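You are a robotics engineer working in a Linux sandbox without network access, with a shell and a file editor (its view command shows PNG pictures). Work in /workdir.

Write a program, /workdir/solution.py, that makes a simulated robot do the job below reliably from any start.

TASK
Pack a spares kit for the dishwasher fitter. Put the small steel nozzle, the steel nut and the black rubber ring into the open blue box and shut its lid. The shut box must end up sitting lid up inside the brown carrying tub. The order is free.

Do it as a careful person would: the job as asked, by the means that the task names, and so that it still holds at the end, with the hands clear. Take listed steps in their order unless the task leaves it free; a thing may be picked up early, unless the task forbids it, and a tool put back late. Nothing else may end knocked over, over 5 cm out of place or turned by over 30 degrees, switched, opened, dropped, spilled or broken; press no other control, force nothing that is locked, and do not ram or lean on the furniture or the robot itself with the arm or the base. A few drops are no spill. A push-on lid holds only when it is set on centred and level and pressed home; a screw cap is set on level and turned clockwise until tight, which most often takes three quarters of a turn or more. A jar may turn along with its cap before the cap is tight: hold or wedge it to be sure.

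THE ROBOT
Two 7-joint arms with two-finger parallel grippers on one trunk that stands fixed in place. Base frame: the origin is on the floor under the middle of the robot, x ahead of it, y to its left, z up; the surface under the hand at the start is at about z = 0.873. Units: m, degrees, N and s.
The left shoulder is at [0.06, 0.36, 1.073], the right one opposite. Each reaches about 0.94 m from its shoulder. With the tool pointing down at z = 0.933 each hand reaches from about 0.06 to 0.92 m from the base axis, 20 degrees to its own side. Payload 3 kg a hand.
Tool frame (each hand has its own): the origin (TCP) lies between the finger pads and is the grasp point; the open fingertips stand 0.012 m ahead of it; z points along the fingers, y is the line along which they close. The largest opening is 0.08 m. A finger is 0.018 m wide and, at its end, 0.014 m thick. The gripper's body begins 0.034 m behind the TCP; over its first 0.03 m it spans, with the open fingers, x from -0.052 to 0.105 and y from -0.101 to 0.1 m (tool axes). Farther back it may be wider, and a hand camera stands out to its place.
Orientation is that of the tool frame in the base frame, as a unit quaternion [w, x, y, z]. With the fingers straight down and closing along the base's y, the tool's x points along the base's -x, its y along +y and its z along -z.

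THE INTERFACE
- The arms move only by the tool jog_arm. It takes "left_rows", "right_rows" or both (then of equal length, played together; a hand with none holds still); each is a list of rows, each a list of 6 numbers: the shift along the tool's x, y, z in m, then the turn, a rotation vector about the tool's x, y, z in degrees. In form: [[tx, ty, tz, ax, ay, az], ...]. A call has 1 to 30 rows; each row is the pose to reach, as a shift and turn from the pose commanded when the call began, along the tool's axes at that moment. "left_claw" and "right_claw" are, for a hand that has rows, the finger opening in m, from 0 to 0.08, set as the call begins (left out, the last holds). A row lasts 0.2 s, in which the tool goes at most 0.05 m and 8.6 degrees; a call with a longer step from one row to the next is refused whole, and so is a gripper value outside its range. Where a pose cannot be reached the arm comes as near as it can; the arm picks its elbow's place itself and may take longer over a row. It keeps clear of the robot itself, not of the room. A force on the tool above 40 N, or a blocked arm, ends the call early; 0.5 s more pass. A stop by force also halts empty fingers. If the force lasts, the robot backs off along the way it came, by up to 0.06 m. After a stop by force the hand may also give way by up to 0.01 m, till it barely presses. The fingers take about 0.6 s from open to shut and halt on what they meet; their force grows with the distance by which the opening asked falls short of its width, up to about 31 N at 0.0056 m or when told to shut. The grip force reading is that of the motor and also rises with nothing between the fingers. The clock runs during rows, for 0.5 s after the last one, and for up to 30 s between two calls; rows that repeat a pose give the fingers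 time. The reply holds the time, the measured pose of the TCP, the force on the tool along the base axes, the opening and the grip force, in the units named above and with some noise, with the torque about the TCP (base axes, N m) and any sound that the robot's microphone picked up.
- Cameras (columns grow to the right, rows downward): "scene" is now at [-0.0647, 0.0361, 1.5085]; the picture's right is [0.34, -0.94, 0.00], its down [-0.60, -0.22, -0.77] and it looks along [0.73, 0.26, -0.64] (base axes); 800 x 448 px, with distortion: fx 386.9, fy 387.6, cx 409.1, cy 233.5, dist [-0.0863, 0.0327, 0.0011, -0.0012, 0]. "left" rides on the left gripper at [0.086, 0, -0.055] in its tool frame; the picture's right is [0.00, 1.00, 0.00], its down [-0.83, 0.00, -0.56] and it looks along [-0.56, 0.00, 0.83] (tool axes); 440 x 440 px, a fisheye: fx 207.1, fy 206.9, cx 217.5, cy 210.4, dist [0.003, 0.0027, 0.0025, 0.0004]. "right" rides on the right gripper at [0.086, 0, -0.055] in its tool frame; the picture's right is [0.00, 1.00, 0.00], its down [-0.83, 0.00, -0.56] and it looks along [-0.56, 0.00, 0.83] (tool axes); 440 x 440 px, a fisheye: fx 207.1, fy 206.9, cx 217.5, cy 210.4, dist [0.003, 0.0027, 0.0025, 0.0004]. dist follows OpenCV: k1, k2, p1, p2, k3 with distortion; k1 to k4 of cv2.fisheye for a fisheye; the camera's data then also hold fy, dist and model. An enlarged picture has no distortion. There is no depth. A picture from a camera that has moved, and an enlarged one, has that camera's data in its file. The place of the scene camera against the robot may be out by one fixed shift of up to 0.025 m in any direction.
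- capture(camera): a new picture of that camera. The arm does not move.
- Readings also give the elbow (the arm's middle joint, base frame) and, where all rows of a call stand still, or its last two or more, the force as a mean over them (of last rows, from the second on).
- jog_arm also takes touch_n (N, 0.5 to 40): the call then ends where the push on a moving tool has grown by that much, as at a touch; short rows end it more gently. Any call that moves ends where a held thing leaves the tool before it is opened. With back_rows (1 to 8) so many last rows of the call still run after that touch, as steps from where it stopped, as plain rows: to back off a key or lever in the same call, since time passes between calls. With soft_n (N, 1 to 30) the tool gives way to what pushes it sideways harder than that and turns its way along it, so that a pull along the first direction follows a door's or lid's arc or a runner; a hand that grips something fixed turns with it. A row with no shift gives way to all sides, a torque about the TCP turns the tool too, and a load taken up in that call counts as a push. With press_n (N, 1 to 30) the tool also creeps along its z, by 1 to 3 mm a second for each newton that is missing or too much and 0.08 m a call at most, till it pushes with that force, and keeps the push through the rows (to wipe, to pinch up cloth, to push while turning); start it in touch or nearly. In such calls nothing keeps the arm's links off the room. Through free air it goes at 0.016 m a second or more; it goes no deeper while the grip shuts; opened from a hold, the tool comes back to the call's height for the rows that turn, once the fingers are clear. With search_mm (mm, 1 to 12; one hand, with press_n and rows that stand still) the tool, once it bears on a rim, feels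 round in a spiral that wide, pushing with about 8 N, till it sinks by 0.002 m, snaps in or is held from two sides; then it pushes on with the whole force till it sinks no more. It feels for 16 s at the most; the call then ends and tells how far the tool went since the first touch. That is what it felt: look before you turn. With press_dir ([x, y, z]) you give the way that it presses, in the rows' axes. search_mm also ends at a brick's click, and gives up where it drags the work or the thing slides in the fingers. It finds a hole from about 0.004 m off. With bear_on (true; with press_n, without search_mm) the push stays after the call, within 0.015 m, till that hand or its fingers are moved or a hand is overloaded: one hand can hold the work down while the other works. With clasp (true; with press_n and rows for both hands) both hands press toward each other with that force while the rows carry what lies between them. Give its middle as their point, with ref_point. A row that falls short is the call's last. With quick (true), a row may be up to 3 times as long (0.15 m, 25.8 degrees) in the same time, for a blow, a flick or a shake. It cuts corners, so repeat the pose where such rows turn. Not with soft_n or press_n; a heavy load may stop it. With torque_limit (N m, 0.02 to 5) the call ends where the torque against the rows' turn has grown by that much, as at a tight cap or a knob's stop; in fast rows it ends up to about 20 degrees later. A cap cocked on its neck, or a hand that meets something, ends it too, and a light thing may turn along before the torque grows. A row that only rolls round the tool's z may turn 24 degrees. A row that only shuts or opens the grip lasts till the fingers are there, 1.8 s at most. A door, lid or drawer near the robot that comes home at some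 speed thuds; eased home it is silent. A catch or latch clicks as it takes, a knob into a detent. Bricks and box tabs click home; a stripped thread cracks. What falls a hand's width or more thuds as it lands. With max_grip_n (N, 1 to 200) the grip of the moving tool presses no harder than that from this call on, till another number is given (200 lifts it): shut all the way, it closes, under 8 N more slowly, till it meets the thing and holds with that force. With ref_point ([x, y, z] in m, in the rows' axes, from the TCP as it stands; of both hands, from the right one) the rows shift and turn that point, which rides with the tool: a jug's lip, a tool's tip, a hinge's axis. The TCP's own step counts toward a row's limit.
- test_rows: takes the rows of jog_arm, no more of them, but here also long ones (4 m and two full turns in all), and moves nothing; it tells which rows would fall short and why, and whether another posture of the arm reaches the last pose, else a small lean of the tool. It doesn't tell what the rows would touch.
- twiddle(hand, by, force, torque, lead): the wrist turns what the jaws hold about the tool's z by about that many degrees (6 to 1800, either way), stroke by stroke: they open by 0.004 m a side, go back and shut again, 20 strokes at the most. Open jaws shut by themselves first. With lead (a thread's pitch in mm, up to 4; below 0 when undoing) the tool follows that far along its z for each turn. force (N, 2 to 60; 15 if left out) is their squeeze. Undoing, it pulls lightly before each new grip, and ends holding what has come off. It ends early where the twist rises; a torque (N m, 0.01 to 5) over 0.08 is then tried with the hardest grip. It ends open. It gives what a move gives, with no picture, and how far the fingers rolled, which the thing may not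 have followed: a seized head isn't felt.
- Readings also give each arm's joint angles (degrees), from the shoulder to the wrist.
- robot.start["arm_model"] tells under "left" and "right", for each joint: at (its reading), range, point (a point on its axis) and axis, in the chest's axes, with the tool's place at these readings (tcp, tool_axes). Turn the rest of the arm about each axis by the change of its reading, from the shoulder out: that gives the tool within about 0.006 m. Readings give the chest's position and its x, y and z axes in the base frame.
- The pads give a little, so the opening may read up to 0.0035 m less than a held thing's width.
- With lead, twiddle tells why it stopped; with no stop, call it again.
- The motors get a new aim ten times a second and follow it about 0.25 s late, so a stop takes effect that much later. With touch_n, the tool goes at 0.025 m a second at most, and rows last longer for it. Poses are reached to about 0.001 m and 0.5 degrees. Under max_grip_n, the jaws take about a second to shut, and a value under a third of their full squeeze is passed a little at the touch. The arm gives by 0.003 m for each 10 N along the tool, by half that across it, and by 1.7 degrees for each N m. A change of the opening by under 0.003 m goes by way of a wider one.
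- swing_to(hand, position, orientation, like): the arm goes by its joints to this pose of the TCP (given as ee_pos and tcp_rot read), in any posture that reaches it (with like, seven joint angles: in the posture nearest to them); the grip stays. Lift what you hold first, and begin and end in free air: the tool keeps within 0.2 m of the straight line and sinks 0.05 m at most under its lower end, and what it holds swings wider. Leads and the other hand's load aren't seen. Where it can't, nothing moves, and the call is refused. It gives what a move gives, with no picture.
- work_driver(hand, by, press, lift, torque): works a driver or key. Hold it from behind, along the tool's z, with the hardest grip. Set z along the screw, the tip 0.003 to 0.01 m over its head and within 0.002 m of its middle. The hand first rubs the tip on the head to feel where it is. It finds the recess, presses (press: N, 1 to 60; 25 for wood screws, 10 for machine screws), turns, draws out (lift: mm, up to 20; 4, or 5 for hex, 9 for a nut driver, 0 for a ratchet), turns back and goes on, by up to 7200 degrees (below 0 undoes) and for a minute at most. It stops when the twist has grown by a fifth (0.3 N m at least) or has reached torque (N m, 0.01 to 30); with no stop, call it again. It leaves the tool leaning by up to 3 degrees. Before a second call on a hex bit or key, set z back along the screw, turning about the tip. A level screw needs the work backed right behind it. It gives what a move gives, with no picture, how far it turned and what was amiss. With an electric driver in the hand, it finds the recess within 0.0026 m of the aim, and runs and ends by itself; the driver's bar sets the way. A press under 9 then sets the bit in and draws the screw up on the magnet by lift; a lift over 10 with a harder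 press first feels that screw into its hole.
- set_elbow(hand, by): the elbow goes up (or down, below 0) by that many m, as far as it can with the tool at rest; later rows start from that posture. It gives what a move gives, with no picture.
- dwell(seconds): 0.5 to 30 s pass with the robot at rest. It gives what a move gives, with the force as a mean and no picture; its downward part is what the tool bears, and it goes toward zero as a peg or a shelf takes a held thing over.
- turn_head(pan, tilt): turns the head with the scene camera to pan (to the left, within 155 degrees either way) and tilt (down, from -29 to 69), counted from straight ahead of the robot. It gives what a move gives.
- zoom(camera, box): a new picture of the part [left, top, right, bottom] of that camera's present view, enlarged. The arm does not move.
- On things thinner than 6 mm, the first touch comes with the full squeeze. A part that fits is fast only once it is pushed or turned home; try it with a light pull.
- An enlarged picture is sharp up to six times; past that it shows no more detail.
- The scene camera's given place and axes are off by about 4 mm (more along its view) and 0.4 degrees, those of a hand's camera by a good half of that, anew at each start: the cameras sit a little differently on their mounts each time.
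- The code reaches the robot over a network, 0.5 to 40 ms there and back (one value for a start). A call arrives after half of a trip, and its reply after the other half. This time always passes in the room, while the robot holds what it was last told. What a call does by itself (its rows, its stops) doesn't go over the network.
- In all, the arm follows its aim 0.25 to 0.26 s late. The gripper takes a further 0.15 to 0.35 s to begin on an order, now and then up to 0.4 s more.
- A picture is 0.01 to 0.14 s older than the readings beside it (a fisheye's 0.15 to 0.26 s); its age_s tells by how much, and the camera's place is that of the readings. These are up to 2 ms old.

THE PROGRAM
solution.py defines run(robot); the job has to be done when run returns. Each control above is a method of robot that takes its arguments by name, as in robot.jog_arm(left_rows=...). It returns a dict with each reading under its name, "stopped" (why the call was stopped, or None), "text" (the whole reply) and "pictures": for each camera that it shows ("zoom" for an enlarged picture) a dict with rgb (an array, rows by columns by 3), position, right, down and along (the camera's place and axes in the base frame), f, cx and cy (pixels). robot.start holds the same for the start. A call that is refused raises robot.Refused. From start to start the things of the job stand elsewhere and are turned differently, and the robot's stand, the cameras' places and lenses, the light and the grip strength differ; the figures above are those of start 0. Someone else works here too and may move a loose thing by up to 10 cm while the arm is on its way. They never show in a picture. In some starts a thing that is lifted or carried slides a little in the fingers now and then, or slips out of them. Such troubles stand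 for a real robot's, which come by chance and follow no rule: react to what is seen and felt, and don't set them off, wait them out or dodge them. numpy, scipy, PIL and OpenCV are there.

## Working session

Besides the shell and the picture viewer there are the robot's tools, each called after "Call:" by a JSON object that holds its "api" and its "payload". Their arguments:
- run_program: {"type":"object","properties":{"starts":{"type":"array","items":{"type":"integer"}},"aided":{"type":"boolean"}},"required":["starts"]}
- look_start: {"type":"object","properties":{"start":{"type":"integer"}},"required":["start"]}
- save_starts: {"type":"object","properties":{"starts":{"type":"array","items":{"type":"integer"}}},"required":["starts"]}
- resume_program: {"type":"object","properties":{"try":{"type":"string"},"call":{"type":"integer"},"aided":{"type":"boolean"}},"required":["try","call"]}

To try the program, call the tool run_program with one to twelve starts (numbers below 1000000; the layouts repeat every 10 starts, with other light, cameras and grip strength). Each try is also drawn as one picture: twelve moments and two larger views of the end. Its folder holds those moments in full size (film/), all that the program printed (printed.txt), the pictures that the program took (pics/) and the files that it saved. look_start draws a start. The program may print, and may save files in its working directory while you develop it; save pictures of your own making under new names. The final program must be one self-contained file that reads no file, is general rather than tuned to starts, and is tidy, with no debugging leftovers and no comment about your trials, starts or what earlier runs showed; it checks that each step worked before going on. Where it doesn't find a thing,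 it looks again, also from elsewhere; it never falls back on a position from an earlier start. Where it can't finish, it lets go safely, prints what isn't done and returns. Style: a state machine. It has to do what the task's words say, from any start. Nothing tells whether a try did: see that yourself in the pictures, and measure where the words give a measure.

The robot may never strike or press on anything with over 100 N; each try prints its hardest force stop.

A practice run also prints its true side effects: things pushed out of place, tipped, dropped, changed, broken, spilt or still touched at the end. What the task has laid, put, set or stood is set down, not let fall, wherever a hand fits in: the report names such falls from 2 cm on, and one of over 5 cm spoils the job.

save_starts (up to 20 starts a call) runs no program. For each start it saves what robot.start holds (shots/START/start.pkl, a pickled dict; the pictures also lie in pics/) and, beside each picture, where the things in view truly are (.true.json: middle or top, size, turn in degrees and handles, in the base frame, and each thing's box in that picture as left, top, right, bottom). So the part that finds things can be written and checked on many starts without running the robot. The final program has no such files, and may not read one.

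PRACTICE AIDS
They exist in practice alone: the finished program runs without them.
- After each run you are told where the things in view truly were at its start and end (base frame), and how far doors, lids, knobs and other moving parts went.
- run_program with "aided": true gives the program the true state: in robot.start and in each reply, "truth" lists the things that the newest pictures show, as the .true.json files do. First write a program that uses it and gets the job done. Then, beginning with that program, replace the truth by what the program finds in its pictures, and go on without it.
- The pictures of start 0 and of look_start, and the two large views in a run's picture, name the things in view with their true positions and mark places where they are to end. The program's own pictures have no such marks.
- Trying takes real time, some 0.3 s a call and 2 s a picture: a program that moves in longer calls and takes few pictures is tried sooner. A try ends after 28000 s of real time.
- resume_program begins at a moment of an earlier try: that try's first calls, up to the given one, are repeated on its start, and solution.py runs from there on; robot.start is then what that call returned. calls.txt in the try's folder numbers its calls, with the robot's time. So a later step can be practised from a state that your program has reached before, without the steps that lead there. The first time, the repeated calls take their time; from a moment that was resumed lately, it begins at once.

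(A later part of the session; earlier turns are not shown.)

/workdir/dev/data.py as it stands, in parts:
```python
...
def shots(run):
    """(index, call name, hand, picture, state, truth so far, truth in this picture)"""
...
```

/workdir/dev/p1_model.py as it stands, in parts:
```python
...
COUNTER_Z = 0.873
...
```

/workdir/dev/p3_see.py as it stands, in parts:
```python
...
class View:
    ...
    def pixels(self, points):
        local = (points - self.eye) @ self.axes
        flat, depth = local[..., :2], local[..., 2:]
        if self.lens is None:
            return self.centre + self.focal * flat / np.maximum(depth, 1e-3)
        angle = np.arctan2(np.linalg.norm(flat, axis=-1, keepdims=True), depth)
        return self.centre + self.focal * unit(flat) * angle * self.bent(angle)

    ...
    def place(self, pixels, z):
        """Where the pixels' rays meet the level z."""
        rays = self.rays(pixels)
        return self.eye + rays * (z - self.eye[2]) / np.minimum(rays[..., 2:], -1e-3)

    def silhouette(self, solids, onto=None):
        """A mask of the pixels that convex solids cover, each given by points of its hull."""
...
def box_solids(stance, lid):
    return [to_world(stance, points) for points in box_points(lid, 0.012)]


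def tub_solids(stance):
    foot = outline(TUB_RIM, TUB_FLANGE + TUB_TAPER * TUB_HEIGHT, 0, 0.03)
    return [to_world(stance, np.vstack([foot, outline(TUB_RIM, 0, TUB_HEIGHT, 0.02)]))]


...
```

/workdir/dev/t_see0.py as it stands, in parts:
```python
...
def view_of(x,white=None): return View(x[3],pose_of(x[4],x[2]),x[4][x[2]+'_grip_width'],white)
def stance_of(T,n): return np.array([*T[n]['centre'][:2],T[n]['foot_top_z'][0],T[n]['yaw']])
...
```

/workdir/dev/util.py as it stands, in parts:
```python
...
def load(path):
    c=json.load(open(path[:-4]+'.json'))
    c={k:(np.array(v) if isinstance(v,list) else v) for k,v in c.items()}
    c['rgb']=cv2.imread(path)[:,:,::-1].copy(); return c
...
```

```bash
cd /workdir; cat dev/arms0.py; cat dev/p4_job1.py; cat dev/proj0.py
```

```text
import pickle
class Interrupted(Exception):
    pass

class Arms:
    def __init__(self, robot):
        self.robot = robot
        self.state = dict(robot.start)
        self.log = [('start', {}, robot.start)]
        self.T = {}
        self.note(robot.start)
    def note(self, r):
        for t in r.get('truth', []):
            old = self.T.get(t['name'])
            if old and np.linalg.norm(np.array(old['centre']) - t['centre']) > 0.008 and 'lid' not in t['name']:
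                print('      moved', t['name'], old['centre'], '->', t['centre'], t.get('yaw'), 'tilt', t.get('tilt'))
            self.T[t['name']] = t
    def call(self, name, **k):
        r = getattr(self.robot, name)(**k)
        self.state.update(r); self.log.append((name, k, r))
        if name == 'jog_arm':
            h = 'left' if 'left_rows' in k else 'right'
            ex = {a: str(b)[:90] for a, b in r.items() if a not in self.robot.start and 'allow' not in a and 'stop' not in a}
            print(len(self.log) - 1, r['t'], h, r[h + '_ee_pos'], 'F', r[h + '_contact_force'], 'w', r[h + '_grip_width'], r[h + '_finger_force'], 'q', [round(x) for x in r[h + '_joint angles']], (r['stopped'] or '')[:140], ex or '')
        self.note(r)
        return r
    def pose(self, hand):
        w, x, y, z = self.state[hand + "_tcp_rot"]
        angles = Rotation.from_matrix(Rotation.from_quat([x, y, z, w]).as_matrix() @ FINGERS_DOWN).as_euler("ZXY", degrees=True)
        pose = np.r_[self.state[hand + "_ee_pos"], angles]
        guess = bearing(hand, pose) + SIDE[hand] * self.state[hand + "_joint angles"][6]
        pose[3] = guess + wrap(pose[3] - guess)
        return pose
    def play(self, hand, steps, claw=None, **options):
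        for first in range(0, len(steps), 30):
            now = self.pose(hand); axes = tool_axes(now); chunk = np.array(steps[first:first + 30])
            rows = np.hstack([(chunk[:, :3] - now[:3]) @ axes, Rotation.from_matrix(axes.T @ tool_axes(chunk)).as_rotvec(degrees=True)])
            if claw is not None: options[hand + "_claw"] = float(claw)
            reply = self.call("jog_arm", **{hand + "_rows": rows.tolist()}, **options)
            if reply["stopped"]: return reply["stopped"]
        return None
    def follow(self, hand, way, claw=None):
        steps = []
        way = [self.pose(hand), *way]
        for a, b in zip(way, way[1:]):
            if np.abs(a - b).max() > 1e-4:
                steps += [*in_steps([a, b], 0.04 if min(a[2], b[2]) >= FREE_Z - 0.005 else 0.025, 7.0), b]
        s = self.play(hand, steps + [way[-1]], claw)
        if s: raise Interrupted(s)
    def feel(self, hand, goal, step=0.005, touch=4):
        return self.play(hand, in_steps([self.pose(hand), goal], step, 3.0), touch_n=touch)
    def jaws(self, hand, opening, force=200, rows=4):
        self.play(hand, [self.pose(hand)] * rows, opening, max_grip_n=force)
    def zoom(self, hand, P, half):
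        c = self.call('capture', camera=hand)['pictures'][hand]
        u, v = np.clip(project(c, P), half, 440 - half)
        self.call('zoom', camera=hand, box=[int(u - half), int(v - half), int(u + half), int(v + half)])

DIM={'rinse nozzle':('steel',0.012,0.024),'wash arm nut':('steel',0.015,0.017),'drain seal':('ring',0.026,0.009),'levelling foot':('other',0.022,0.043)}
def true_scene(a):
    T = a.T
    st = lambda n: np.array([*T[n]['centre'][:2], T[n]['foot_top_z'][0], T[n]['yaw']])
    lips = {0.65:0.395,0.634:0.40,0.666:0.435,0.555:0.345,0.547:0.375,0.585:0.385,0.655:0.385,0.625:0.39,0.69:0.395,0.537:0.34}
    if not hasattr(a,'lip'): a.lip = lips[min(lips, key=lambda k: abs(k - T['clearing tub']['centre'][0]))]
    s = Scene(a.lip, st('clearing tub'), st('lunch box'), T['lunch box lid']['now'])
    for n, (k, r, h) in DIM.items():
        if n not in T: continue
        p = np.array([*T[n]['centre'][:2], T[n]['foot_top_z'][0]]); l = to_local(s.box, p)
        if rim_distance(BOX_RIM, l) < 0: s.packed.append(Thing(k, l, r, h))
        else:
            p[2] = COUNTER_Z + (TUB_FLOOR if s.in_tub(p) else 0); s.loose.append(Thing(k, p, r, h))
    return s

def run(robot):
    a = Arms(robot)
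    import builtins
    out = open('trace.txt', 'w')
    def P(*x): builtins.print(*x, file=out)
    globals()['print'] = P
    try: job(a)
    finally:
        pickle.dump(a.log, open('log.pkl', 'wb')); out.close()

def job(a):
    def go(hand, goal, load, scene, claw=None):
        other = 'left' if hand == 'right' else 'right'
        if np.linalg.norm(a.pose(other)[:3] - REST[other][:3]) > 0.02:
            a.follow(other, route(scene, other, a.pose(other), REST[other], Load(a.state[other + '_grip_width'])))
        way = route(scene, hand, a.pose(hand), goal, load)
        if way is None: raise Interrupted('no route')
        a.follow(hand, way, claw)
    def tiles(h):
        a.call('capture', camera=h)
        for u in (75, 215):
            for v in (5, 125): a.call('zoom', camera=h, box=[u, v, u + 150, v + 150])
    a.follow('right', [REST['right']])
    for p in ([0.6, 0.36, 1.25, 0, 0, 0], [0.6, 0.08, 1.24, 0, 0, 0]):
        a.follow('left', [np.array(p)]); tiles('left') if p[1] < 0.2 else a.call('capture', camera='left')
    a.follow('left', [REST['left']])
    for p in ([0.6, -0.42, 1.25, 0, 0, 0], [0.6, -0.16, 1.25, 0, 0, 0], [0.44, -0.2, 1.25, 0, 0, 0], [0.68, -0.22, 1.2, 150, 0, 0]):
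        a.follow('right', [np.array(p)]); tiles('right')
    for it in range(14):
        try:
            s = true_scene(a)
            if not s.parts and s.in_tub(s.box): break
            m = plan_next_move(s)
            if not m: print('NO PLAN'); return
            h = m.hand; part = m.load.part
            print('==', 'part ' + part.kind if part else 'box', h, m.take.round(3), m.leave.round(3))
            opening = part_opening(part) if part else WALL_OPENING
            go(h, backed_off(m.take, STANDOFF), Load(opening), s, opening)
            a.zoom(h, m.take[:3], 70) if part else a.call('capture', camera=h)
            s2 = true_scene(a)
            if np.abs(s2.box - s.box)[:2].max() > 0.004 or (part and min(np.linalg.norm(p.place - part.place) for p in s2.parts) > 0.003): print('REPLAN'); continue
            a.follow(h, [backed_off(m.take, 0.035)])
            if a.feel(h, backed_off(m.take, 0.003)) : raise Interrupted('touched')
            if part:
                a.feel(h, raised(m.take, -0.005), 0.0007, 2.5)
                if part.kind != 'ring': a.play(h, [raised(a.pose(h), 0.001)])
            else: a.feel(h, m.take, 0.001)
            a.jaws(h, 0, 1 if part and part.kind == 'ring' else 200, 5)
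            if a.state[h + '_grip_width'] < 0.0015: raise Interrupted('empty')
            a.follow(h, [backed_off(m.take, STANDOFF)])
            a.call('capture', camera=h)
            s1 = s.without(part) if part else s
            go(h, backed_off(m.leave, STANDOFF), m.load, s1)
            a.call('capture', camera=h)
            if not part: print('   carried', a.T['lunch box'])
            s2 = true_scene(a)
            if part and np.abs(s2.box - s.box)[:2].max() > 0.004: print('BOX MOVED')
            a.follow(h, [backed_off(m.leave, 0.025)])
            if not a.feel(h, backed_off(m.leave, 0.003), 0.004, 4): a.feel(h, backed_off(m.leave, -0.008), 0.001, 4)
            a.play(h, [raised(a.pose(h), 0.001)])
            a.jaws(h, m.load.opening + (0.006 if part else 0))
            a.follow(h, [backed_off(m.leave, STANDOFF)])
            a.call('capture', camera=h)
            p = a.pose(h); p[2] = FREE_Z
            go(h, p, Load(a.state[h + '_grip_width']), true_scene(a))
            a.zoom(h, true_scene(a).box[:3], 110)
        except Interrupted as e:
            print('INTERRUPTED', e)
            a.call('capture', camera=h); a.call('dwell', seconds=1)
            a.follow(h, [backed_off(a.pose(h), 0.03)], 0.06)
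            p = a.pose(h); p[2] = max(p[2], FREE_Z + 0.05); a.follow(h, [p])
            tiles(h); a.call('capture', camera='scene')
            print('   now', [(t['name'], t['centre'], t.get('tilt'), t.get('now')) for t in a.T.values()])
    s = true_scene(a)
    if s.lid > 20:
        h, way = plan_lid_push(s)
        go(h, backed_off(way[0], STANDOFF), Load(0), s, 0)
        a.call('capture', camera=h)
        a.follow(h, [backed_off(way[0], 0.03)]); a.feel(h, way[0])
        a.play(h, in_steps([a.pose(h), *way[1:]], 0.01, 3), None)
        a.call('capture', camera=h)
    s = true_scene(a)
    h, pose = plan_lid_press(s)
    go(h, backed_off(pose, STANDOFF), Load(0), s, 0)
    a.call('capture', camera=h)
    a.follow(h, [backed_off(pose, 0.01)]); a.feel(h, raised(pose, -0.02), 0.001, 8)
    a.follow(h, [backed_off(pose, STANDOFF)])
    go(h, REST[h], Load(0), s)
    a.call('capture', camera='left')
def project(c,P):
    P=np.asarray(P,float); d=P-c['position']
    x,y,z=d@c['right'],d@c['down'],d@c['along']
    f=c['f']; fy=c.get('fy',f); m=c.get('model')
    if m=='fisheye':
        r=np.hypot(x,y)+1e-12; t=np.arctan2(r,z); k=c['dist']
        td=t*(1+k[0]*t**2+k[1]*t**4+k[2]*t**6+k[3]*t**8); u,v=x/r*td,y/r*td
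    else:
        u,v=x/z,y/z
        if m=='radial':
            k1,k2,p1,p2,k3=c['dist']; r2=u*u+v*v; g=1+k1*r2+k2*r2**2+k3*r2**3
            u,v=u*g+2*p1*u*v+p2*(r2+2*u*u),v*g+p1*(r2+2*v*v)+2*p2*u*v
    return np.stack([c['cx']+f*u,c['cy']+fy*v],-1)
```

```bash
cd /workdir/dev; for f in data.py t_see0.py t_see1.py t_see6.py t_see7.py t_see8.py logpics.py; do echo "#### $f"; cat $f; done; ls ../shots; cat ../runs/017_start20/trace.txt | cut -c1-170 | head -40
```

```text
#### data.py
import pickle, numpy as np, cv2
def shots(run):
    """(index, call name, hand, picture, state, truth so far, truth in this picture)"""
    L=pickle.load(open(f'/workdir/runs/{run}/log.pkl','rb')); st={}; T={}; out=[]
    for i,(n,k,r) in enumerate(L):
        st.update(r)
        for t in r.get('truth',[]): T[t['name']]=t
        if i and n in ('capture','zoom') and k['camera']!='scene':
            out.append((i,n,k['camera'],next(iter(r['pictures'].values())),dict(st),dict(T),{t['name'] for t in r.get('truth',[])}))
    return out
def mont(ims,cols,name,W=None):
    if W: ims=[cv2.resize(i,(W,int(W*i.shape[0]/i.shape[1])),interpolation=cv2.INTER_AREA) for i in ims]
    ims=[np.dstack([i]*3) if i.ndim==2 else i for i in ims]
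    while len(ims)%cols: ims.append(0*ims[0])
    cv2.imwrite('/workdir/pics/'+name, np.ascontiguousarray(np.vstack([np.hstack(ims[i:i+cols]) for i in range(0,len(ims),cols)])[:,:,::-1]))
#### t_see0.py
import sys,time
exec(open('/workdir/dev/p1_model.py').read()); exec(open('/workdir/dev/p3_see.py').read())
from data import *
def pose_of(st,hand):
    w,x,y,z=st[hand+'_tcp_rot']
    return np.r_[st[hand+'_ee_pos'],Rotation.from_matrix(Rotation.from_quat([x,y,z,w]).as_matrix()@FINGERS_DOWN).as_euler('ZXY',degrees=True)]
def view_of(x,white=None): return View(x[3],pose_of(x[4],x[2]),x[4][x[2]+'_grip_width'],white)
def stance_of(T,n): return np.array([*T[n]['centre'][:2],T[n]['foot_top_z'][0],T[n]['yaw']])
def err(a,b,per=360): return f"{(a[0]-b[0])*1000:5.1f} {(a[1]-b[1])*1000:5.1f} {(a[3]-b[3]+per/2)%per-per/2:5.1f}"
#### t_see1.py
exec(open('/workdir/dev/t_see0.py').read())
for s in range(int(sys.argv[1]),int(sys.argv[2])):
    S=shots(f'017_start{s}'); caps=[x for x in S if x[1]=='capture']; T=caps[5][5]
    t=time.time(); V=[view_of(x) for x in caps[:4]]; t1=time.time()
    c,tub=find_tub(V); t2=time.time()
    c2,box,lid=find_box(V,tub); t3=time.time()
    print(s,f'tub {c:.3f}',err(tub,stance_of(T,'clearing tub'),180),f'| box {c2:.3f}',err(box,stance_of(T,'lunch box')),f'| {t1-t:.1f} {t2-t1:.1f} {t3-t2:.1f}s')
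#### t_see6.py
exec(open('/workdir/dev/t_see0.py').read())
RES=0.0008
LOOKS={'wash arm nut':[(0.0145,0.007,-1,2),(0.0065,0.017,-1,1)],
       'rinse nozzle':[(0.002,0.024,1,1),(0.0066,0.023,-1,1),(0.0105,0.005,-1,1)],
       'drain seal':[(0.0225,0.005,1,1),(0.014,0.005,-1,1)],
       'levelling foot':[(0.0195,0.007,1,2),(0.0075,0.016,-1,1)]}
def grid_of(v,zoomed=True):
    c=v.place(np.array([[0,0],[439,0],[0,439],[439,439.]]),COUNTER_Z)
    lo=np.maximum(c.min(0)[:2],v.eye[:2]-0.4); hi=np.minimum(c.max(0)[:2],v.eye[:2]+0.4)
    lo[0]=max(lo[0],0.33); hi[0]=min(hi[0],0.9)
    if (hi-lo).min()<0.06: return None
    X,Y=np.meshgrid(np.arange(lo[0],hi[0],RES),np.arange(lo[1],hi[1],RES),indexing='ij')
    return np.dstack([X,Y,np.full_like(X,COUNTER_Z)])
def flat(v,img,G,z,border=cv2.BORDER_REPLICATE):
    m=v.pixels(G+[0,0,z]).astype(np.float32); return cv2.remap(img,m,None,cv2.INTER_LINEAR,borderMode=border)
def circle(v,img,G,r,z,g0):
    a=cv2.GaussianBlur(flat(v,img,G,z),(0,0),0.7)
    gx,gy=np.gradient(a,RES*1000); n=np.hypot(gx,gy)+g0
    k=int((r+0.003)/RES); X,Y=np.mgrid[-k:k+1,-k:k+1]*RES; R=np.hypot(X,Y)+1e-9
    w=np.exp(-0.5*((R-r)/0.0007)**2); w/=w.sum()
    return cv2.filter2D(gx/n,-1,w*X/R)+cv2.filter2D(gy/n,-1,w*Y/R)
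def clear_of(v,G,T):
    m=v.silhouette(box_solids(stance_of(T,'lunch box'),T['lunch box lid']['now'])+tub_solids(stance_of(T,'clearing tub')))
    ok=((m==0)&v.usable).astype(np.uint8)
    ok=flat(v,ok,G,0.01,cv2.BORDER_CONSTANT)
    return cv2.distanceTransform(np.pad(ok,1),cv2.DIST_L2,3)[1:-1,1:-1]*RES
def pictures(s,run='017'):
    S=shots(f'{run}_start{s}'); T0=[x for x in S if x[1]=='capture'][5][5]
    for j,x in enumerate(S):
        if x[1]=='capture': white=view_of(x).white; continue
        T={**T0,**x[5]}
        if j>26 and x[4][x[2]+'_ee_pos'][2]>1.0: continue
        yield x,view_of(x,white),T,j>26
if __name__=='__main__':
    out=[]
    for s in range(int(sys.argv[1]),int(sys.argv[2])):
        for x,v,T,hover in pictures(s):
            G=grid_of(v)
            if G is None: continue
            room=clear_of(v,G,T); img=np.log(cv2.GaussianBlur(v.grey,(0,0),0.9)+0.03)
            ang=np.degrees(np.arctan2(np.linalg.norm(G[...,:2]-v.eye[:2],axis=-1),v.eye[2]-COUNTER_Z))
            uv=v.pixels(G[::1,::1]); du=np.gradient(uv[...,0]); dv=np.gradient(uv[...,1]); res=RES*1000/np.sqrt(abs(du[0]*dv[1]-du[1]*dv[0])+1e-9)
            D={n:np.linalg.norm(G[...,:2]-T[n]['centre'][:2],axis=-1) for n in LOOKS}
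            for n,cs in LOOKS.items():
                cc=[p*circle(v,img,G,r,z,0.03) for r,z,p,w in cs]
                sc=sum(c*k[3] for c,k in zip(cc,cs))/sum(k[3] for k in cs)
                ok=room>0.016+0.008*(n[0] in 'dl')
                pk=(sc==ndimage.maximum_filter(sc,25))&ok
                near=(D[n]<0.009)&ok
                i0=np.unravel_index(D[n].argmin(),sc.shape)
                if D[n].min()<0.001 and room[i0]>0.03 and T[n]['centre'][2]<0.9:
                    i=np.unravel_index(np.where(near,sc,-9).argmax(),sc.shape)
                    out.append((s,x[0],n,'true',hover,sc[i],res[i],ang[i],[c[i] for c in cc],G[i][:2],G[i][:2]-T[n]['centre'][:2]))
                for i in zip(*np.nonzero(pk&(sc>0.15)&(D[n]>0.012))):
                    other=[m for m in LOOKS if D[m][i]<0.035]
                    out.append((s,x[0],n,other[0] if other else 'bg',hover,sc[i],res[i],ang[i],[c[i] for c in cc],G[i][:2],None))
    pickle.dump(out,open(f'/tmp/o{sys.argv[1]}.pkl','wb'))
#### t_see7.py
import pickle,numpy as np
O=pickle.load(open('/tmp/o20.pkl','rb'))+pickle.load(open('/tmp/o25.pkl','rb'))
for n in sorted({o[2] for o in O}):
    for lab,f in (('survey fine',lambda o:not o[4] and o[6]<1.15 and o[7]<35),('survey mid',lambda o:not o[4] and 1.15<=o[6]<1.8 and o[7]<35),('hover',lambda o:o[4])):
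        t=np.sort([o[5] for o in O if o[2]==n and o[3]=='true' and f(o)])
        if not len(t): continue
        print(f'{n:15s}{lab:12s} true n={len(t)} low',t[:5].round(2),'med',np.median(t).round(2),'| circles',np.median([o[8] for o in O if o[2]==n and o[3]=='true' and f(o)],0).round(2))
        print('        ',{k.split()[-1]:np.sort([o[5] for o in O if o[2]==n and o[3]==k and f(o)])[::-1][:3].round(2).tolist() for k in sorted({o[3] for o in O}) if k!='true'})
    e=np.array([o[10] for o in O if o[2]==n and o[3]=='true' and o[4]])
    if len(e): print('     hover err mm',np.abs(e).max(0)*1000,e.std(0)*1000)
#### t_see8.py
exec(open('/workdir/dev/t_see6.py').read().split("if __name__")[0])
O=pickle.load(open('/tmp/o20.pkl','rb'))+pickle.load(open('/tmp/o25.pkl','rb'))
TR={}
for o in O:
    if o[3]=='true' and o[6]<1.3 and o[7]<45: TR.setdefault((o[0],o[1]),[]).append(o)
rs=np.arange(1,28,0.5)/1000; zs=np.arange(-10,46,1)/1000; A=np.radians(np.arange(0,360,6)); U=np.stack([np.cos(A),np.sin(A),0*A],-1)
acc={}
for s in range(20,30):
    for x,v,T,hover in pictures(s):
        for o in TR.get((s,x[0]),[]):
            img=np.log(cv2.GaussianBlur(v.grey,(0,0),max(0.9,0.6/o[6]))+0.03)
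            P=np.r_[o[9],COUNTER_Z]+rs[:,None,None,None]*U+zs[None,:,None,None]*UP
            f=lambda Q: ndimage.map_coordinates(img,np.moveaxis(v.pixels(Q)[...,::-1],-1,0),order=1,mode='nearest')
            W=np.cross(UP,U)
            gr=(f(P+U*.0005)-f(P-U*.0005)); gt=f(P+W*.0005)-f(P-W*.0005)
            acc.setdefault((o[2],o[7]>22),[]).append((gr/(np.hypot(gr,gt)+0.03)).mean(-1))
pickle.dump(acc,open('/tmp/acc.pkl','wb'))
ims=[]
for ob in (False,True):
  for n in LOOKS:
    a=np.mean(acc.get((n,ob),[np.zeros((len(rs),len(zs)))]),0).T[::-1]
    im=cv2.resize(cv2.applyColorMap(np.clip(128+a*150,0,255).astype(np.uint8),cv2.COLORMAP_TURBO)[:,:,::-1],None,fx=8,fy=8,interpolation=cv2.INTER_NEAREST).copy()
    for r in range(5,28,5): cv2.putText(im,str(r),((r-1)*16-2,440),0,0.4,(0,0,0),1); cv2.line(im,((r-1)*16+4,0),((r-1)*16+4,430),(90,90,90),1)
    for z in range(0,46,10): cv2.putText(im,str(z),(0,(45-z)*8+8),0,0.4,(0,0,0),1); cv2.line(im,(15,(45-z)*8+4),(432,(45-z)*8+4),(90,90,90),1)
    cv2.putText(im,f'{n} {ob} {len(acc.get((n,ob),[]))}',(100,14),0,0.5,(0,0,0),1); ims.append(im)
mont(ims,4,'m.png')
#### logpics.py
import pickle, sys, numpy as np, cv2
L=pickle.load(open(f'runs/{sys.argv[1]}/log.pkl','rb')); cols=int(sys.argv[2]); W=int(sys.argv[3])
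idx=[int(x) for x in sys.argv[4:]] or range(1,len(L))
ims=[]
for i in idx:
    for nm,c in L[i][2].get('pictures',{}).items():
        im=cv2.resize(c['rgb'],(W,W),interpolation=cv2.INTER_AREA).copy(); cv2.putText(im,str(i),(4,16),0,0.55,(255,0,0),2); ims.append(im)
while len(ims)%cols: ims.append(0*ims[0])
cv2.imwrite('pics/log.png', cv2.cvtColor(np.vstack([np.hstack(ims[i:i+cols]) for i in range(0,len(ims),cols)]),cv2.COLOR_RGB2BGR))
0
1
10
11
12
13
14
15
16
17
18
19
2
3
4
5
6
7
8
9
1 2.4 right [0.3683, -0.4599, 1.2497] F [-0.2, 0.5, 0.2] w 0.0803 0.1 q [-2, -42, -10, 130, -7, 92, -10]  {'left_mean force': '[-0.17, 0.07, 0.2]', 'right_mean force': '[
2 3.7 left [0.5997, 0.3613, 1.25] F [0.2, -0.3, -0.7] w 0.0801 0.0 q [1, -3, -1, 96, 0, 87, 0]  {'left_mean force': '[-0.37, 0.36, -0.19]', 'right_mean force': '[0.07, -0
4 6.3 left [0.5997, 0.0779, 1.2386] F [1.6, 0.1, 0.4] w 0.0801 0.1 q [16, 10, 13, 81, -2, 89, 29]  {'left_mean force': '[-0.08, -0.41, 0.19]', 'right_mean force': '[-0.09
10 9.7 left [0.3715, 0.463, 1.2498] F [-0.4, 1.0, -0.7] w 0.0801 0.1 q [0, -42, -12, 129, -8, 92, -9]  {'left_mean force': '[-0.33, 0.65, 0.3]', 'right_mean force': '[0.2
11 11.8 right [0.6023, -0.4198, 1.2503] F [0.2, 0.7, -0.1] w 0.0803 0.0 q [2, -2, -8, 95, 0, 87, -6]  {'left_mean force': '[0.04, 0.17, -0.17]', 'right_mean force': '[0.3
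17 14.2 right [0.5961, -0.1592, 1.2491] F [-0.2, -0.9, 0.6] w 0.0803 0.0 q [14, 3, 6, 89, 0, 88, 21]  {'left_mean force': '[-0.23, 0.17, -0.27]', 'right_mean force': '[-0
23 16.2 right [0.4416, -0.2019, 1.2499] F [0.5, -0.9, 0.1] w 0.0803 0.0 q [15, -26, 6, 118, 3, 87, 20]  {'left_mean force': '[0.16, -0.19, 0.14]', 'right_mean force': '[-
29 21.7 right [0.6811, -0.2196, 1.1996] F [-0.6, -0.1, 0.0] w 0.0803 0.1 q [16, 14, -4, 81, 1, 85, -138]  {'left_mean force': '[-0.09, 0.19, -0.35]', 'right_mean force': 
== box left [ 7.07e-01 -4.00e-02  9.03e-01 -6.60e+01 -8.50e+00  0.00e+00] [ 0.645  0.416  0.911  4.    -8.5    0.   ]
35 33.3 right [0.37, -0.4592, 1.2527] F [-0.4, -0.9, 0.0] w 0.0803 0.1 q [-7, -41, -7, 129, -4, 92, -13]  {'left_mean force': '[0.17, -0.07, -0.07]', 'right_mean force': 
36 39.2 left [0.7124, -0.0369, 0.9637] F [-0.4, -0.2, 0.5] w 0.0301 0.0 q [26, 53, 6, 53, 2, 80, -36]  {'left_mean force': '[0.52, -0.06, -0.18]', 'right_mean force': '[-
38 40.6 left [0.7127, -0.0379, 0.937] F [-1.1, -0.3, 0.2] w 0.0301 0.1 q [26, 54, 6, 54, 2, 77, -36]  {'left_mean force': '[0.0, 0.09, -0.13]', 'right_mean force': '[-0.3
39 42.5 left [0.7084, -0.0417, 0.9065] F [0.4, -0.7, 0.5] w 0.0301 0.0 q [26, 55, 7, 57, 2, 73, -36]  
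40 44.0 left [0.7059, -0.0416, 0.9025] F [-0.8, -1.3, -0.2] w 0.0301 0.0 q [27, 54, 6, 59, 1, 72, -36]  
41 45.9 left [0.7063, -0.0416, 0.9025] F [0.2, 1.4, 0.8] w 0.0029 20.8 q [27, 54, 6, 59, 1, 72, -36]  {'left_mean force': '[-0.24, 0.2, 0.06]', 'right_mean force': '[0.11
42 47.4 left [0.7156, -0.0348, 0.9618] F [-0.7, -0.2, -2.3] w 0.0029 20.7 q [26, 54, 7, 52, 2, 80, -36]  {'left_mean force': '[-0.45, 0.0, -1.96]', 'right_mean force': '[
      moved lunch box [0.646, -0.068, 0.894] -> [0.656, -0.062, 0.954] 114.0 tilt 0
44 54.2 left [0.6463, 0.4218, 0.9718] F [1.1, -0.4, -1.9] w 0.0029 21.2 q [4, 14, -13, 116, 14, 52, -14]  
      moved lunch box [0.656, -0.062, 0.954] -> [0.65, 0.356, 0.964] -176.0 tilt 0
45 55.1 left [0.6448, 0.4254, 0.9689] F [0.6, 0.1, -3.0] w 0.0029 21.1 q [4, 14, -13, 116, 15, 52, -14]  
   carried {'name': 'lunch box', 'centre': [0.649, 0.36, 0.961], 'size': [0.21, 0.138, 0.043], 'yaw': -176.0, 'tilt': 0, 'foot_top_z': [0.939, 0.983]}
47 56.4 left [0.6465, 0.4188, 0.937] F [-0.3, -0.4, -1.6] w 0.0029 21.4 q [4, 17, -12, 117, 16, 48, -14]  {'left_mean force': '[0.58, -0.05, -2.69]', 'right_mean force': 
      moved lunch box [0.649, 0.36, 0.961] -> [0.651, 0.353, 0.93] -176.0 tilt 0
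48 58.1 left [0.6453, 0.4177, 0.9131] F [0.2, -0.1, -2.3] w 0.0029 21.3 q [4, 19, -11, 118, 18, 45, -16]  
      moved lunch box [0.651, 0.353, 0.93] -> [0.65, 0.352, 0.906] -176.0 tilt 0
49 60.7 left [0.6446, 0.4164, 0.9074] F [0.9, 0.0, -2.6] w 0.0029 20.3 q [4, 20, -11, 118, 18, 44, -16] stopped in row 10 (left hand): the force on the tool changed by as
50 61.4 left [0.6446, 0.4164, 0.9075] F [0.5, -0.2, -2.9] w 0.0029 20.9 q [4, 20, -11, 118, 18, 44, -16]  
51 63.1 left [0.6446, 0.4164, 0.9087] F [-0.4, 0.2, 0.9] w 0.03 0.2 q [4, 20, -11, 118, 18, 44, -16]  {'left_mean force': '[0.21, 0.2, -0.38]', 'right_mean force': '[-0.0
52 64.6 left [0.6456, 0.4253, 0.9701] F [-0.2, -0.4, 0.0] w 0.03 0.0 q [4, 14, -12, 116, 14, 52, -13]  {'left_mean force': '[-0.08, -0.09, -0.03]', 'right_mean force': '[
54 66.8 left [0.6451, 0.426, 1.0993] F [0.1, -0.3, 0.0] w 0.03 0.0 q [4, 6, -13, 106, 11, 68, -9]  {'left_mean force': '[-0.42, 0.03, 0.29]', 'right_mean force': '[0.13, 
== part ring left [  0.445  -0.27    0.886 -30.      0.      0.   ] [  0.618   0.359   0.896 -61.      0.      0.   ]
57 74.9 left [0.4431, -0.2716, 0.9452] F [0.0, -0.4, 0.0] w 0.0695 0.1 q [47, 43, 17, 76, -13, 64, 35]  
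58 75.7 left [0.4448, -0.2689, 0.9465] F [0.8, -0.2, -0.7] w 0.0695 0.0 q [46, 42, 17, 76, -13, 63, 35]  
61 77.0 left [0.4428, -0.2708, 0.921] F [0.4, 0.6, -0.8] w 0.0695 0.0 q [47, 44, 17, 76, -13, 61, 35]  {'left_mean force': '[-0.07, -0.11, -0.08]', 'right_mean force': '[
62 78.9 left [0.4469, -0.27, 0.89] F [-0.1, -0.1, -0.4] w 0.0695 0.0 q [47, 47, 16, 77, -14, 58, 35]  
63 81.6 left [0.4456, -0.2708, 0.8851] F [-0.1, -0.5, 0.3] w 0.0695 0.1 q [47, 47, 16, 77, -14, 58, 35] stopped in row 11 (left hand): the force on the tool changed by as
64 85.5 left [0.445, -0.2697, 0.8857] F [0.0, 0.3, 0.5] w 0.037 1.0 q [47, 47, 16, 77, -14, 58, 35]  {'left_mean force': '[0.11, -0.03, 0.08]', 'right_mean force': '[0.05
65 87.0 left [0.4458, -0.271, 0.9449] F [0.1, 0.9, -1.2] w 0.037 1.5 q [47, 43, 17, 75, -13, 64, 35]  {'left_mean force': '[-0.15, 0.09, 0.36]', 'right_mean force': '[-0.
      moved drain seal [0.445, -0.27, 0.876] -> [0.446, -0.271, 0.936] 77.0 tilt 0
67 93.0 left [0.5956, 0.2819, 1.1007] F [1.0, 0.8, 0.0] w 0.0355 0.0 q [9, -2, -1, 117, 0, 65, -48] stopped in row 27 (left hand): the held thing left the tool; the comma
```

View /workdir/start0/pics/000_scene.png

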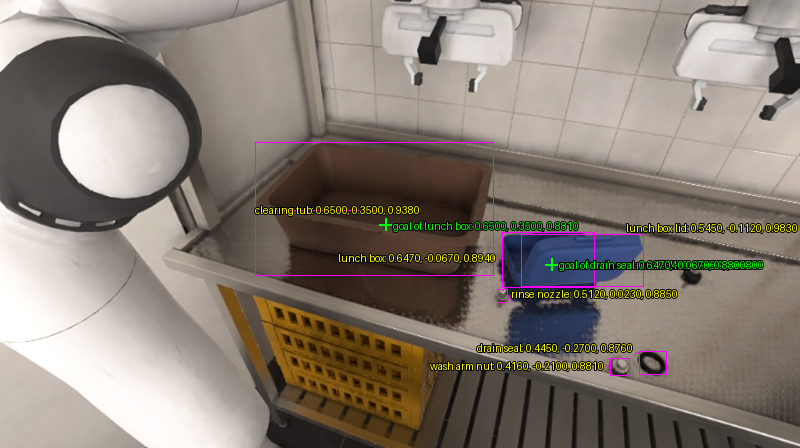

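```bash
cd /workdir; python dev/logpics.py 017_start20 5 330 5 6 7 8 9 12 13 14 15 16 18 19 20 21 22 24 25 26 27 28; python - <<'E'
import sys; sys.path.insert(0,'dev')
from data import *
for s in range(20,30):
    S=shots(f'017_start{s}'); T=[x for x in S if x[1]=='capture'][5][5]
    print(s,' '.join(f"{n.split()[-1]}:{t['centre'][0]:.2f},{t['centre'][1]:.2f}"+(f",{t['yaw']:.0f}" if n in('lunch box','clearing tub') else '') for n,t in sorted(T.items()) if 'lid' not in n))
E
```

```text
20 tub:0.65,0.35,-86 seal:0.45,-0.27 foot:0.72,-0.39 box:0.65,-0.07,114 nozzle:0.51,0.02 nut:0.42,-0.21
21 tub:0.63,0.37,179 seal:0.75,-0.42 foot:0.82,-0.43 box:0.74,-0.11,53 nozzle:0.55,-0.10 nut:0.56,-0.35
22 tub:0.67,0.42,-74 seal:0.63,-0.30 foot:0.77,-0.23 box:0.72,-0.01,-68 nozzle:0.47,0.05 nut:0.54,-0.10
23 tub:0.56,0.33,-107 seal:0.59,-0.39 foot:0.67,-0.44 box:0.69,-0.12,44 nozzle:0.39,-0.01 nut:0.45,-0.11
24 tub:0.55,0.25,-87 seal:0.52,-0.46 foot:0.72,-0.46 box:0.57,-0.23,89 nozzle:0.55,-0.06 nut:0.49,-0.40
25 tub:0.58,0.32,-105 seal:0.59,-0.46 foot:0.72,-0.51 box:0.76,-0.24,103 nozzle:0.53,-0.30 nut:0.49,-0.20
26 tub:0.66,0.16,86 seal:0.81,-0.42 foot:0.72,-0.62 box:0.69,-0.26,84 nozzle:0.57,-0.42 nut:0.44,-0.19
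27 tub:0.62,0.15,-8 seal:0.57,-0.42 foot:0.72,-0.56 box:0.76,-0.21,177 nozzle:0.56,-0.19 nut:0.41,-0.14
28 tub:0.69,0.20,-98 seal:0.79,-0.39 foot:0.72,-0.61 box:0.63,-0.22,78 nozzle:0.44,-0.30 nut:0.63,-0.47
29 tub:0.54,0.29,-89 seal:0.54,-0.45 foot:0.67,-0.47 box:0.67,-0.24,-145 nozzle:0.47,-0.00 nut:0.47,-0.18
```

View /workdir/pics/log.png

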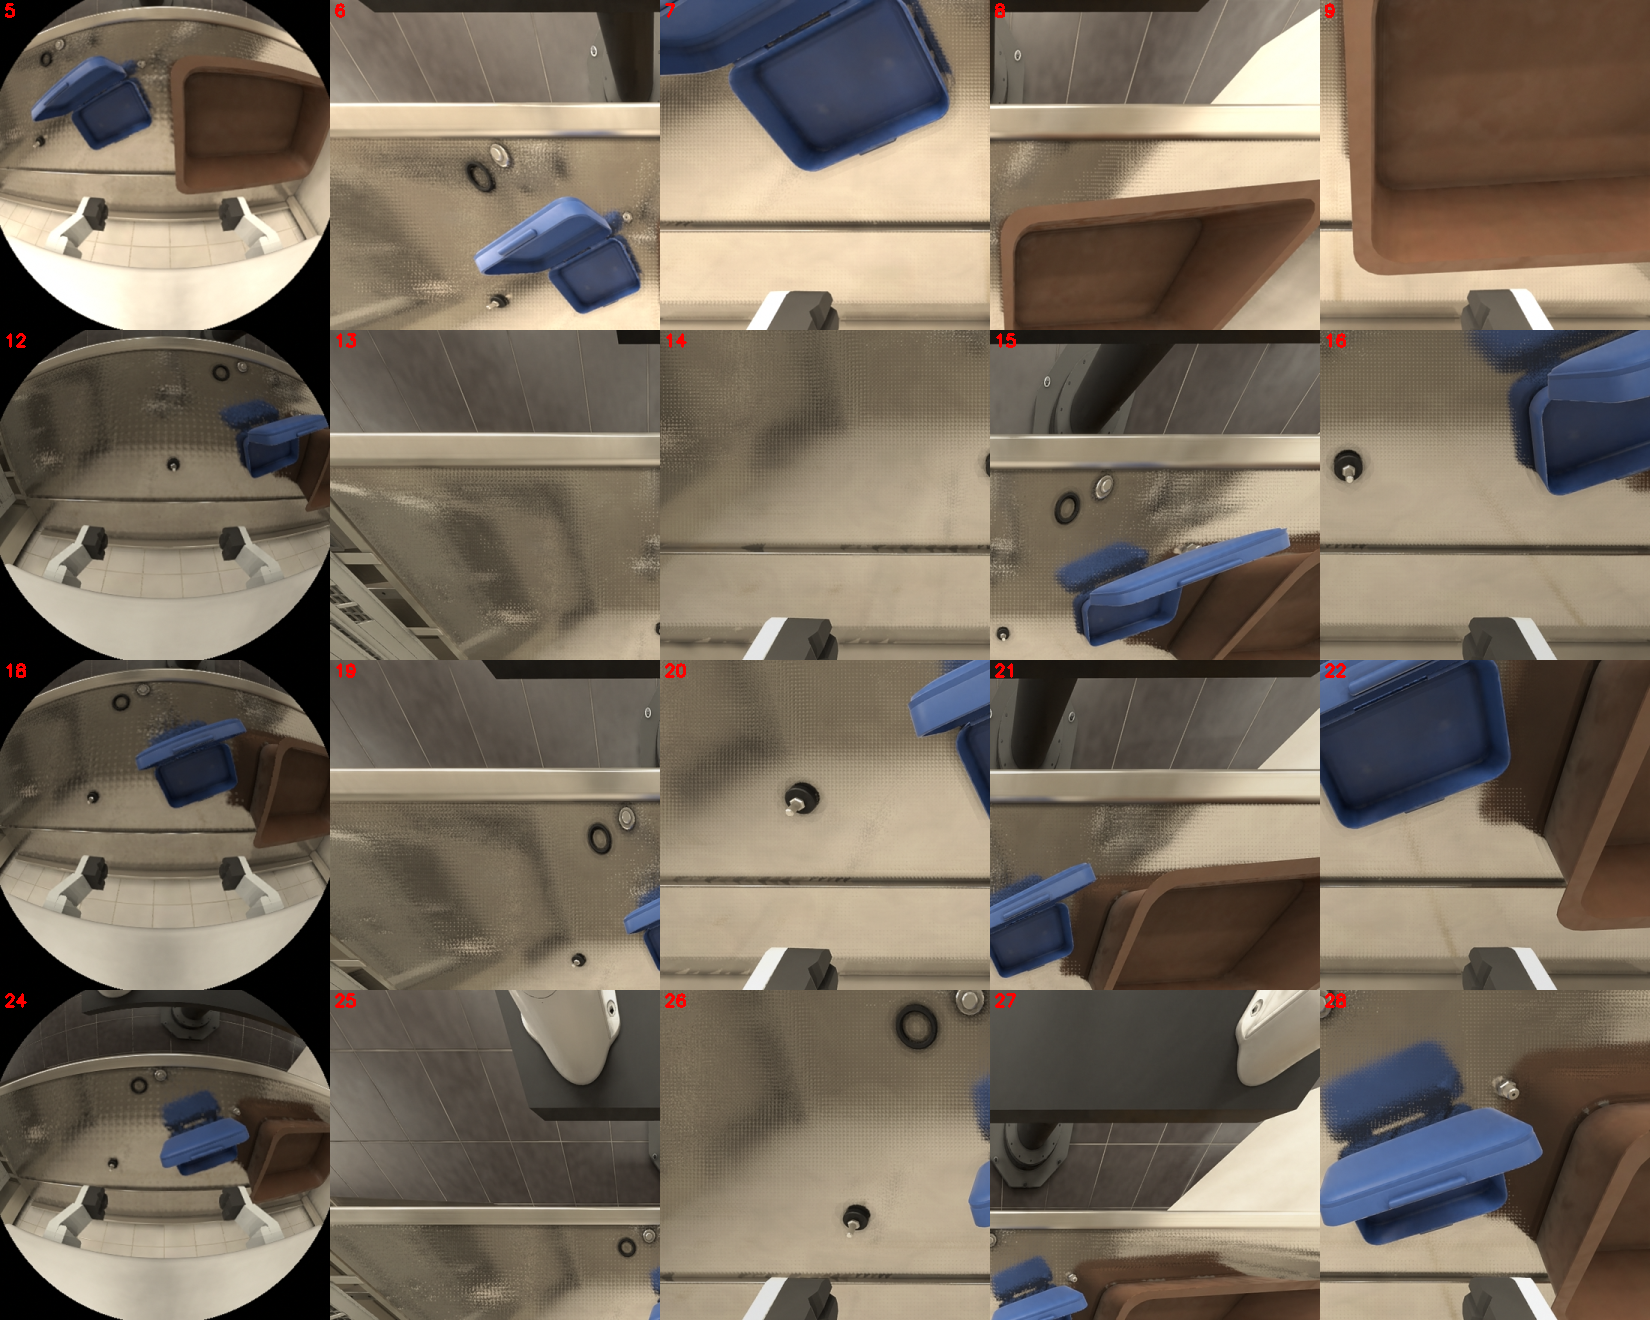

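```bash
cd /workdir/dev; cat > t_d1.py <<'E'
exec(open('/workdir/dev/t_see0.py').read())
GRAIN=0.0008
LOOKS={'wash arm nut':[(15,7,-2),(8,15,-1),(19,6,0.5)],
       'rinse nozzle':[(2,24,1),(7,22.5,-1),(10.5,5.5,-1),(14,5,0.5)],
       'drain seal':[(13.5,6,-1),(24,6.5,1)],
       'levelling foot':[(22,4,1),(16,18,1),(8.5,19,-1),(4.5,42,-0.5)]}
class Patch:
    def __init__(self, view, middle, half):
        self.view=view
        steps=np.arange(-half,half,GRAIN)
        self.points=middle+np.stack([*np.meshgrid(steps,steps,indexing='ij'),np.zeros((len(steps),)*2)],-1)
        self.map=view.pixels(self.points).astype(np.float32)
        self.grey=self.flat(cv2.GaussianBlur(view.grey,(0,0),0.9))
        sl=np.gradient(cv2.GaussianBlur(np.log(self.grey+0.03),(0,0),0.7),1000*GRAIN)
        self.raw=sl
        self.slopes=sl/(np.hypot(*sl)+0.03)
    def flat(self,img,border=cv2.BORDER_REPLICATE):
        return cv2.remap(img,self.map,None,cv2.INTER_LINEAR,borderMode=border)
    def lifted(self,img,height):
        nadir=(self.view.eye-self.points[0,0])/GRAIN
        k=nadir[2]/(nadir[2]-height/GRAIN)
        M=np.array([[k,0,(1-k)*nadir[1]],[0,k,(1-k)*nadir[0]]])
        return cv2.warpAffine(img,M,img.shape[::-1],flags=cv2.INTER_LINEAR|cv2.WARP_INVERSE_MAP)
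    def kern(self,radius,height,width):
        H=self.view.eye[2]-self.points[0,0,2]
        r=radius*H/(H-height)/GRAIN; k=int(r+3*width/GRAIN)+1
        off=np.mgrid[-k:k+1,-k:k+1]; R=np.hypot(*off)+1e-9
        w=np.exp(-0.5*((R-r)*GRAIN/width)**2); w/=w.sum()
        return w,off/R
    def circle(self,radius,height):
        w,d=self.kern(radius,height,0.0007)
        return self.lifted(sum(cv2.filter2D(s,-1,w*u) for s,u in zip(self.slopes,d)),height)
    def band(self,radius,height):
        w,d=self.kern(radius,height,0.0012)
        return self.lifted(cv2.filter2D(self.grey,-1,w),height)
def pictures(s,run='017'):
    S=shots(f'{run}_start{s}'); T0=[x for x in S if x[1]=='capture'][5][5]
    for j,x in enumerate(S):
        if x[1]=='capture': white=view_of(x).white; continue
        T={**T0,**x[5]}
        if j>26 and x[4][x[2]+'_ee_pos'][2]>1.0: continue
        yield x,view_of(x,white),T,j>26
def room_of(p,T):
    v=p.view
    m=v.silhouette(box_solids(stance_of(T,'lunch box'),T['lunch box lid']['now'])+tub_solids(stance_of(T,'clearing tub')))
    ok=p.lifted(p.flat(((m==0)&v.usable).astype(np.uint8),cv2.BORDER_CONSTANT),0.01)
    return cv2.distanceTransform(np.pad(ok,1),cv2.DIST_L2,3)[1:-1,1:-1]*GRAIN
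if __name__=='__main__':
    out=[]; t0=time.time(); n=0
    for s in range(int(sys.argv[1]),int(sys.argv[2])):
        for x,v,T,hover in pictures(s):
            c=v.place(np.array([219.5,219.5]),COUNTER_Z)
            if not hover:
                c=np.r_[np.clip(c[:2],v.eye[:2]-0.15,v.eye[:2]+0.15),COUNTER_Z]
            p=Patch(v,c,0.07 if hover else 0.2); G=p.points; room=room_of(p,T); n+=1
            ang=np.degrees(np.arctan2(np.linalg.norm(G[...,:2]-v.eye[:2],axis=-1),v.eye[2]-COUNTER_Z))
            uv=p.map; du=np.gradient(uv[...,0]); dv=np.gradient(uv[...,1]); res=GRAIN*1000/np.sqrt(abs(du[0]*dv[1]-du[1]*dv[0])+1e-9)
            D={n_:np.linalg.norm(G[...,:2]-T[n_]['centre'][:2],axis=-1) for n_ in LOOKS}
            bands=[p.band(0.019,0.008),p.band(0.013,0.018),p.band(0.032,0.0),p.band(0.011,0.008),p.band(0.005,0.02)]
            for nm,cs in LOOKS.items():
                cc=[np.sign(w)*p.circle(r/1000,z/1000) for r,z,w in cs]
                sc=sum(c*abs(k[2]) for c,k in zip(cc,cs))/sum(abs(k[2]) for k in cs)
                ok=(room>0.016+0.008*(nm[0] in 'dl'))&(G[...,0]>0.33)&(G[...,0]<0.9)
                pk=(sc==ndimage.maximum_filter(sc,25))&ok
                near=(D[nm]<0.009)&ok
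                i0=np.unravel_index(D[nm].argmin(),sc.shape)
                rec=lambda i,lab: out.append((s,x[0],nm,lab,hover,sc[i],res[i],ang[i],[c[i] for c in cc],G[i][:2],G[i][:2]-T[nm]['centre'][:2],[b[i] for b in bands]))
                if D[nm].min()<0.001 and room[i0]>0.03 and T[nm]['centre'][2]<0.9:
                    rec(np.unravel_index(np.where(near,sc,-9).argmax(),sc.shape),'true')
                for i in zip(*np.nonzero(pk&(sc>0.15)&(D[nm]>0.012))):
                    other=[m for m in LOOKS if D[m][i]<0.035]
                    rec(i,other[0] if other else 'bg')
    print((time.time()-t0)/n,'s/pic')
    pickle.dump(out,open(f'/tmp/o{sys.argv[1]}.pkl','wb'))
E
python t_d1.py 20 25 & python t_d1.py 25 30; wait; python t_see7.py
python - <<'E'
import pickle,numpy as np
np.set_printoptions(linewidth=200,suppress=True)
O=pickle.load(open('/tmp/o20.pkl','rb'))+pickle.load(open('/tmp/o25.pkl','rb'))
for n in sorted({o[2] for o in O}):
    B=np.array([o[11] for o in O if o[2]==n and o[3]=='true' and o[7]<40])
    print(n,'min',B.min(0).round(2),'med',np.median(B,0).round(2),'max',B.max(0).round(2))
    R=B/B[:,2:3]; print('    rel',R.min(0).round(2),np.median(R,0).round(2),R.max(0).round(2))
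E
```

```text
3.3082535390196175 s/pic
3.346158689001332 s/pic
drain seal     survey fine  true n=10 low [0.79 0.82 0.83 0.83 0.83] med 0.84 | circles [0.83 0.85]
         {'bg': [0.36, 0.31, 0.3], 'seal': [0.19, 0.18, 0.18], 'foot': [0.43, 0.42, 0.42], 'nozzle': [0.3, 0.25, 0.24], 'nut': [0.43, 0.42, 0.42]}
drain seal     survey mid   true n=12 low [0.76 0.8  0.81 0.82 0.82] med 0.82 | circles [0.83 0.82]
         {'bg': [0.29, 0.29, 0.27], 'seal': [0.28, 0.28, 0.21], 'foot': [0.34, 0.33, 0.32], 'nozzle': [0.32, 0.27, 0.25], 'nut': [0.53, 0.51, 0.5]}
drain seal     hover        true n=11 low [0.78 0.82 0.83 0.83 0.83] med 0.84 | circles [0.88 0.8 ]
         {'bg': [0.26, 0.25, 0.23], 'seal': [0.25, 0.25, 0.22], 'foot': [], 'nozzle': [0.25, 0.23, 0.22], 'nut': [0.28, 0.28, 0.28]}
     hover err mm [6.2233352  5.39109654] [2.40055528 3.15213585]
levelling foot survey fine  true n=10 low [0.58 0.64 0.65 0.65 0.66] med 0.66 | circles [0.73 0.54 0.66 0.74]
         {'bg': [0.26, 0.24, 0.23], 'seal': [0.39, 0.38, 0.35], 'foot': [0.39, 0.36, 0.33], 'nozzle': [0.43, 0.34, 0.29], 'nut': [0.33, 0.31, 0.29]}
levelling foot survey mid   true n=3 low [0.57 0.65 0.72] med 0.65 | circles [0.7  0.46 0.74 0.71]
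         {'bg': [0.27, 0.26, 0.25], 'seal': [0.39, 0.38, 0.38], 'foot': [0.36, 0.27, 0.21], 'nozzle': [0.43, 0.38, 0.37], 'nut': [0.4, 0.37, 0.35]}
rinse nozzle   survey fine  true n=9 low [0.59 0.59 0.61 0.63 0.64] med 0.64 | circles [0.78 0.74 0.58 0.25]
         {'bg': [0.36, 0.35, 0.3], 'seal': [0.35, 0.32, 0.31], 'foot': [0.45, 0.34, 0.32], 'nozzle': [0.37, 0.35, 0.33], 'nut': [0.3, 0.29, 0.28]}
rinse nozzle   survey mid   true n=15 low [0.49 0.52 0.54 0.54 0.55] med 0.58 | circles [0.68 0.72 0.6  0.18]
         {'bg': [0.35, 0.35, 0.34], 'seal': [0.32, 0.31, 0.3], 'foot': [0.53, 0.51, 0.45], 'nozzle': [0.29, 0.26, 0.24], 'nut': [0.34, 0.34, 0.33]}
rinse nozzle   hover        true n=10 low [0.44 0.51 0.51 0.52 0.57] med 0.57 | circles [0.81 0.6  0.51 0.42]
         {'bg': [0.26, 0.26, 0.22], 'seal': [0.38, 0.35, 0.34], 'foot': [0.17], 'nozzle': [0.32, 0.27, 0.26], 'nut': [0.33, 0.28, 0.28]}
     hover err mm [3.7285953 2.309677 ] [1.85494371 1.37754749]
wash arm nut   survey fine  true n=5 low [0.66 0.7  0.72 0.74 0.76] med 0.72 | circles [0.8  0.71 0.46]
         {'bg': [0.33, 0.31, 0.3], 'seal': [0.67, 0.63, 0.63], 'foot': [0.3, 0.27, 0.27], 'nozzle': [0.32, 0.31, 0.3], 'nut': [0.22, 0.18, 0.18]}
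wash arm nut   survey mid   true n=20 low [0.62 0.63 0.65 0.66 0.66] med 0.68 | circles [0.77 0.67 0.34]
         {'bg': [0.34, 0.32, 0.32], 'seal': [0.62, 0.61, 0.6], 'foot': [0.25, 0.24, 0.22], 'nozzle': [0.33, 0.33, 0.29], 'nut': [0.32, 0.29, 0.27]}
wash arm nut   hover        true n=10 low [0.54 0.57 0.59 0.64 0.64] med 0.64 | circles [0.7  0.55 0.58]
         {'bg': [0.26, 0.24, 0.22], 'seal': [0.63, 0.63, 0.54], 'foot': [], 'nozzle': [0.33, 0.3, 0.28], 'nut': [0.27, 0.23, 0.23]}
     hover err mm [3.89012957 3.06239643] [2.2781507  1.42153943]
drain seal min [0.15 0.23 0.44 0.32 0.24] med [0.22 0.4  0.7  0.59 0.53] max [0.34 0.56 0.99 0.95 0.78]
    rel [0.21 0.5  1.   0.69 0.47] [0.33 0.58 1.   0.84 0.78] [0.44 0.73 1.   1.11 1.04]
levelling foot min [0.27 0.25 0.51 0.29 0.6 ] med [0.35 0.3  0.76 0.35 0.78] max [0.45 0.44 0.95 0.47 0.92]
    rel [0.37 0.32 1.   0.35 0.8 ] [0.45 0.39 1.   0.46 0.97] [0.62 0.64 1.   0.67 1.39]
rinse nozzle min [0.41 0.41 0.45 0.44 0.67] med [0.54 0.52 0.56 0.57 0.82] max [1.06 1.01 0.95 0.92 1.18]
    rel [0.82 0.82 1.   0.85 1.1 ] [0.92 0.94 1.   0.98 1.38] [1.15 1.09 1.   1.32 1.87]
wash arm nut min [0.34 0.46 0.41 0.56 0.55] med [0.47 0.63 0.59 0.69 0.78] max [1.22 1.52 1.47 1.65 1.81]
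    rel [0.64 0.91 1.   1.05 1.16] [0.83 1.05 1.   1.23 1.34] [0.99 1.25 1.   1.43 1.53]
```

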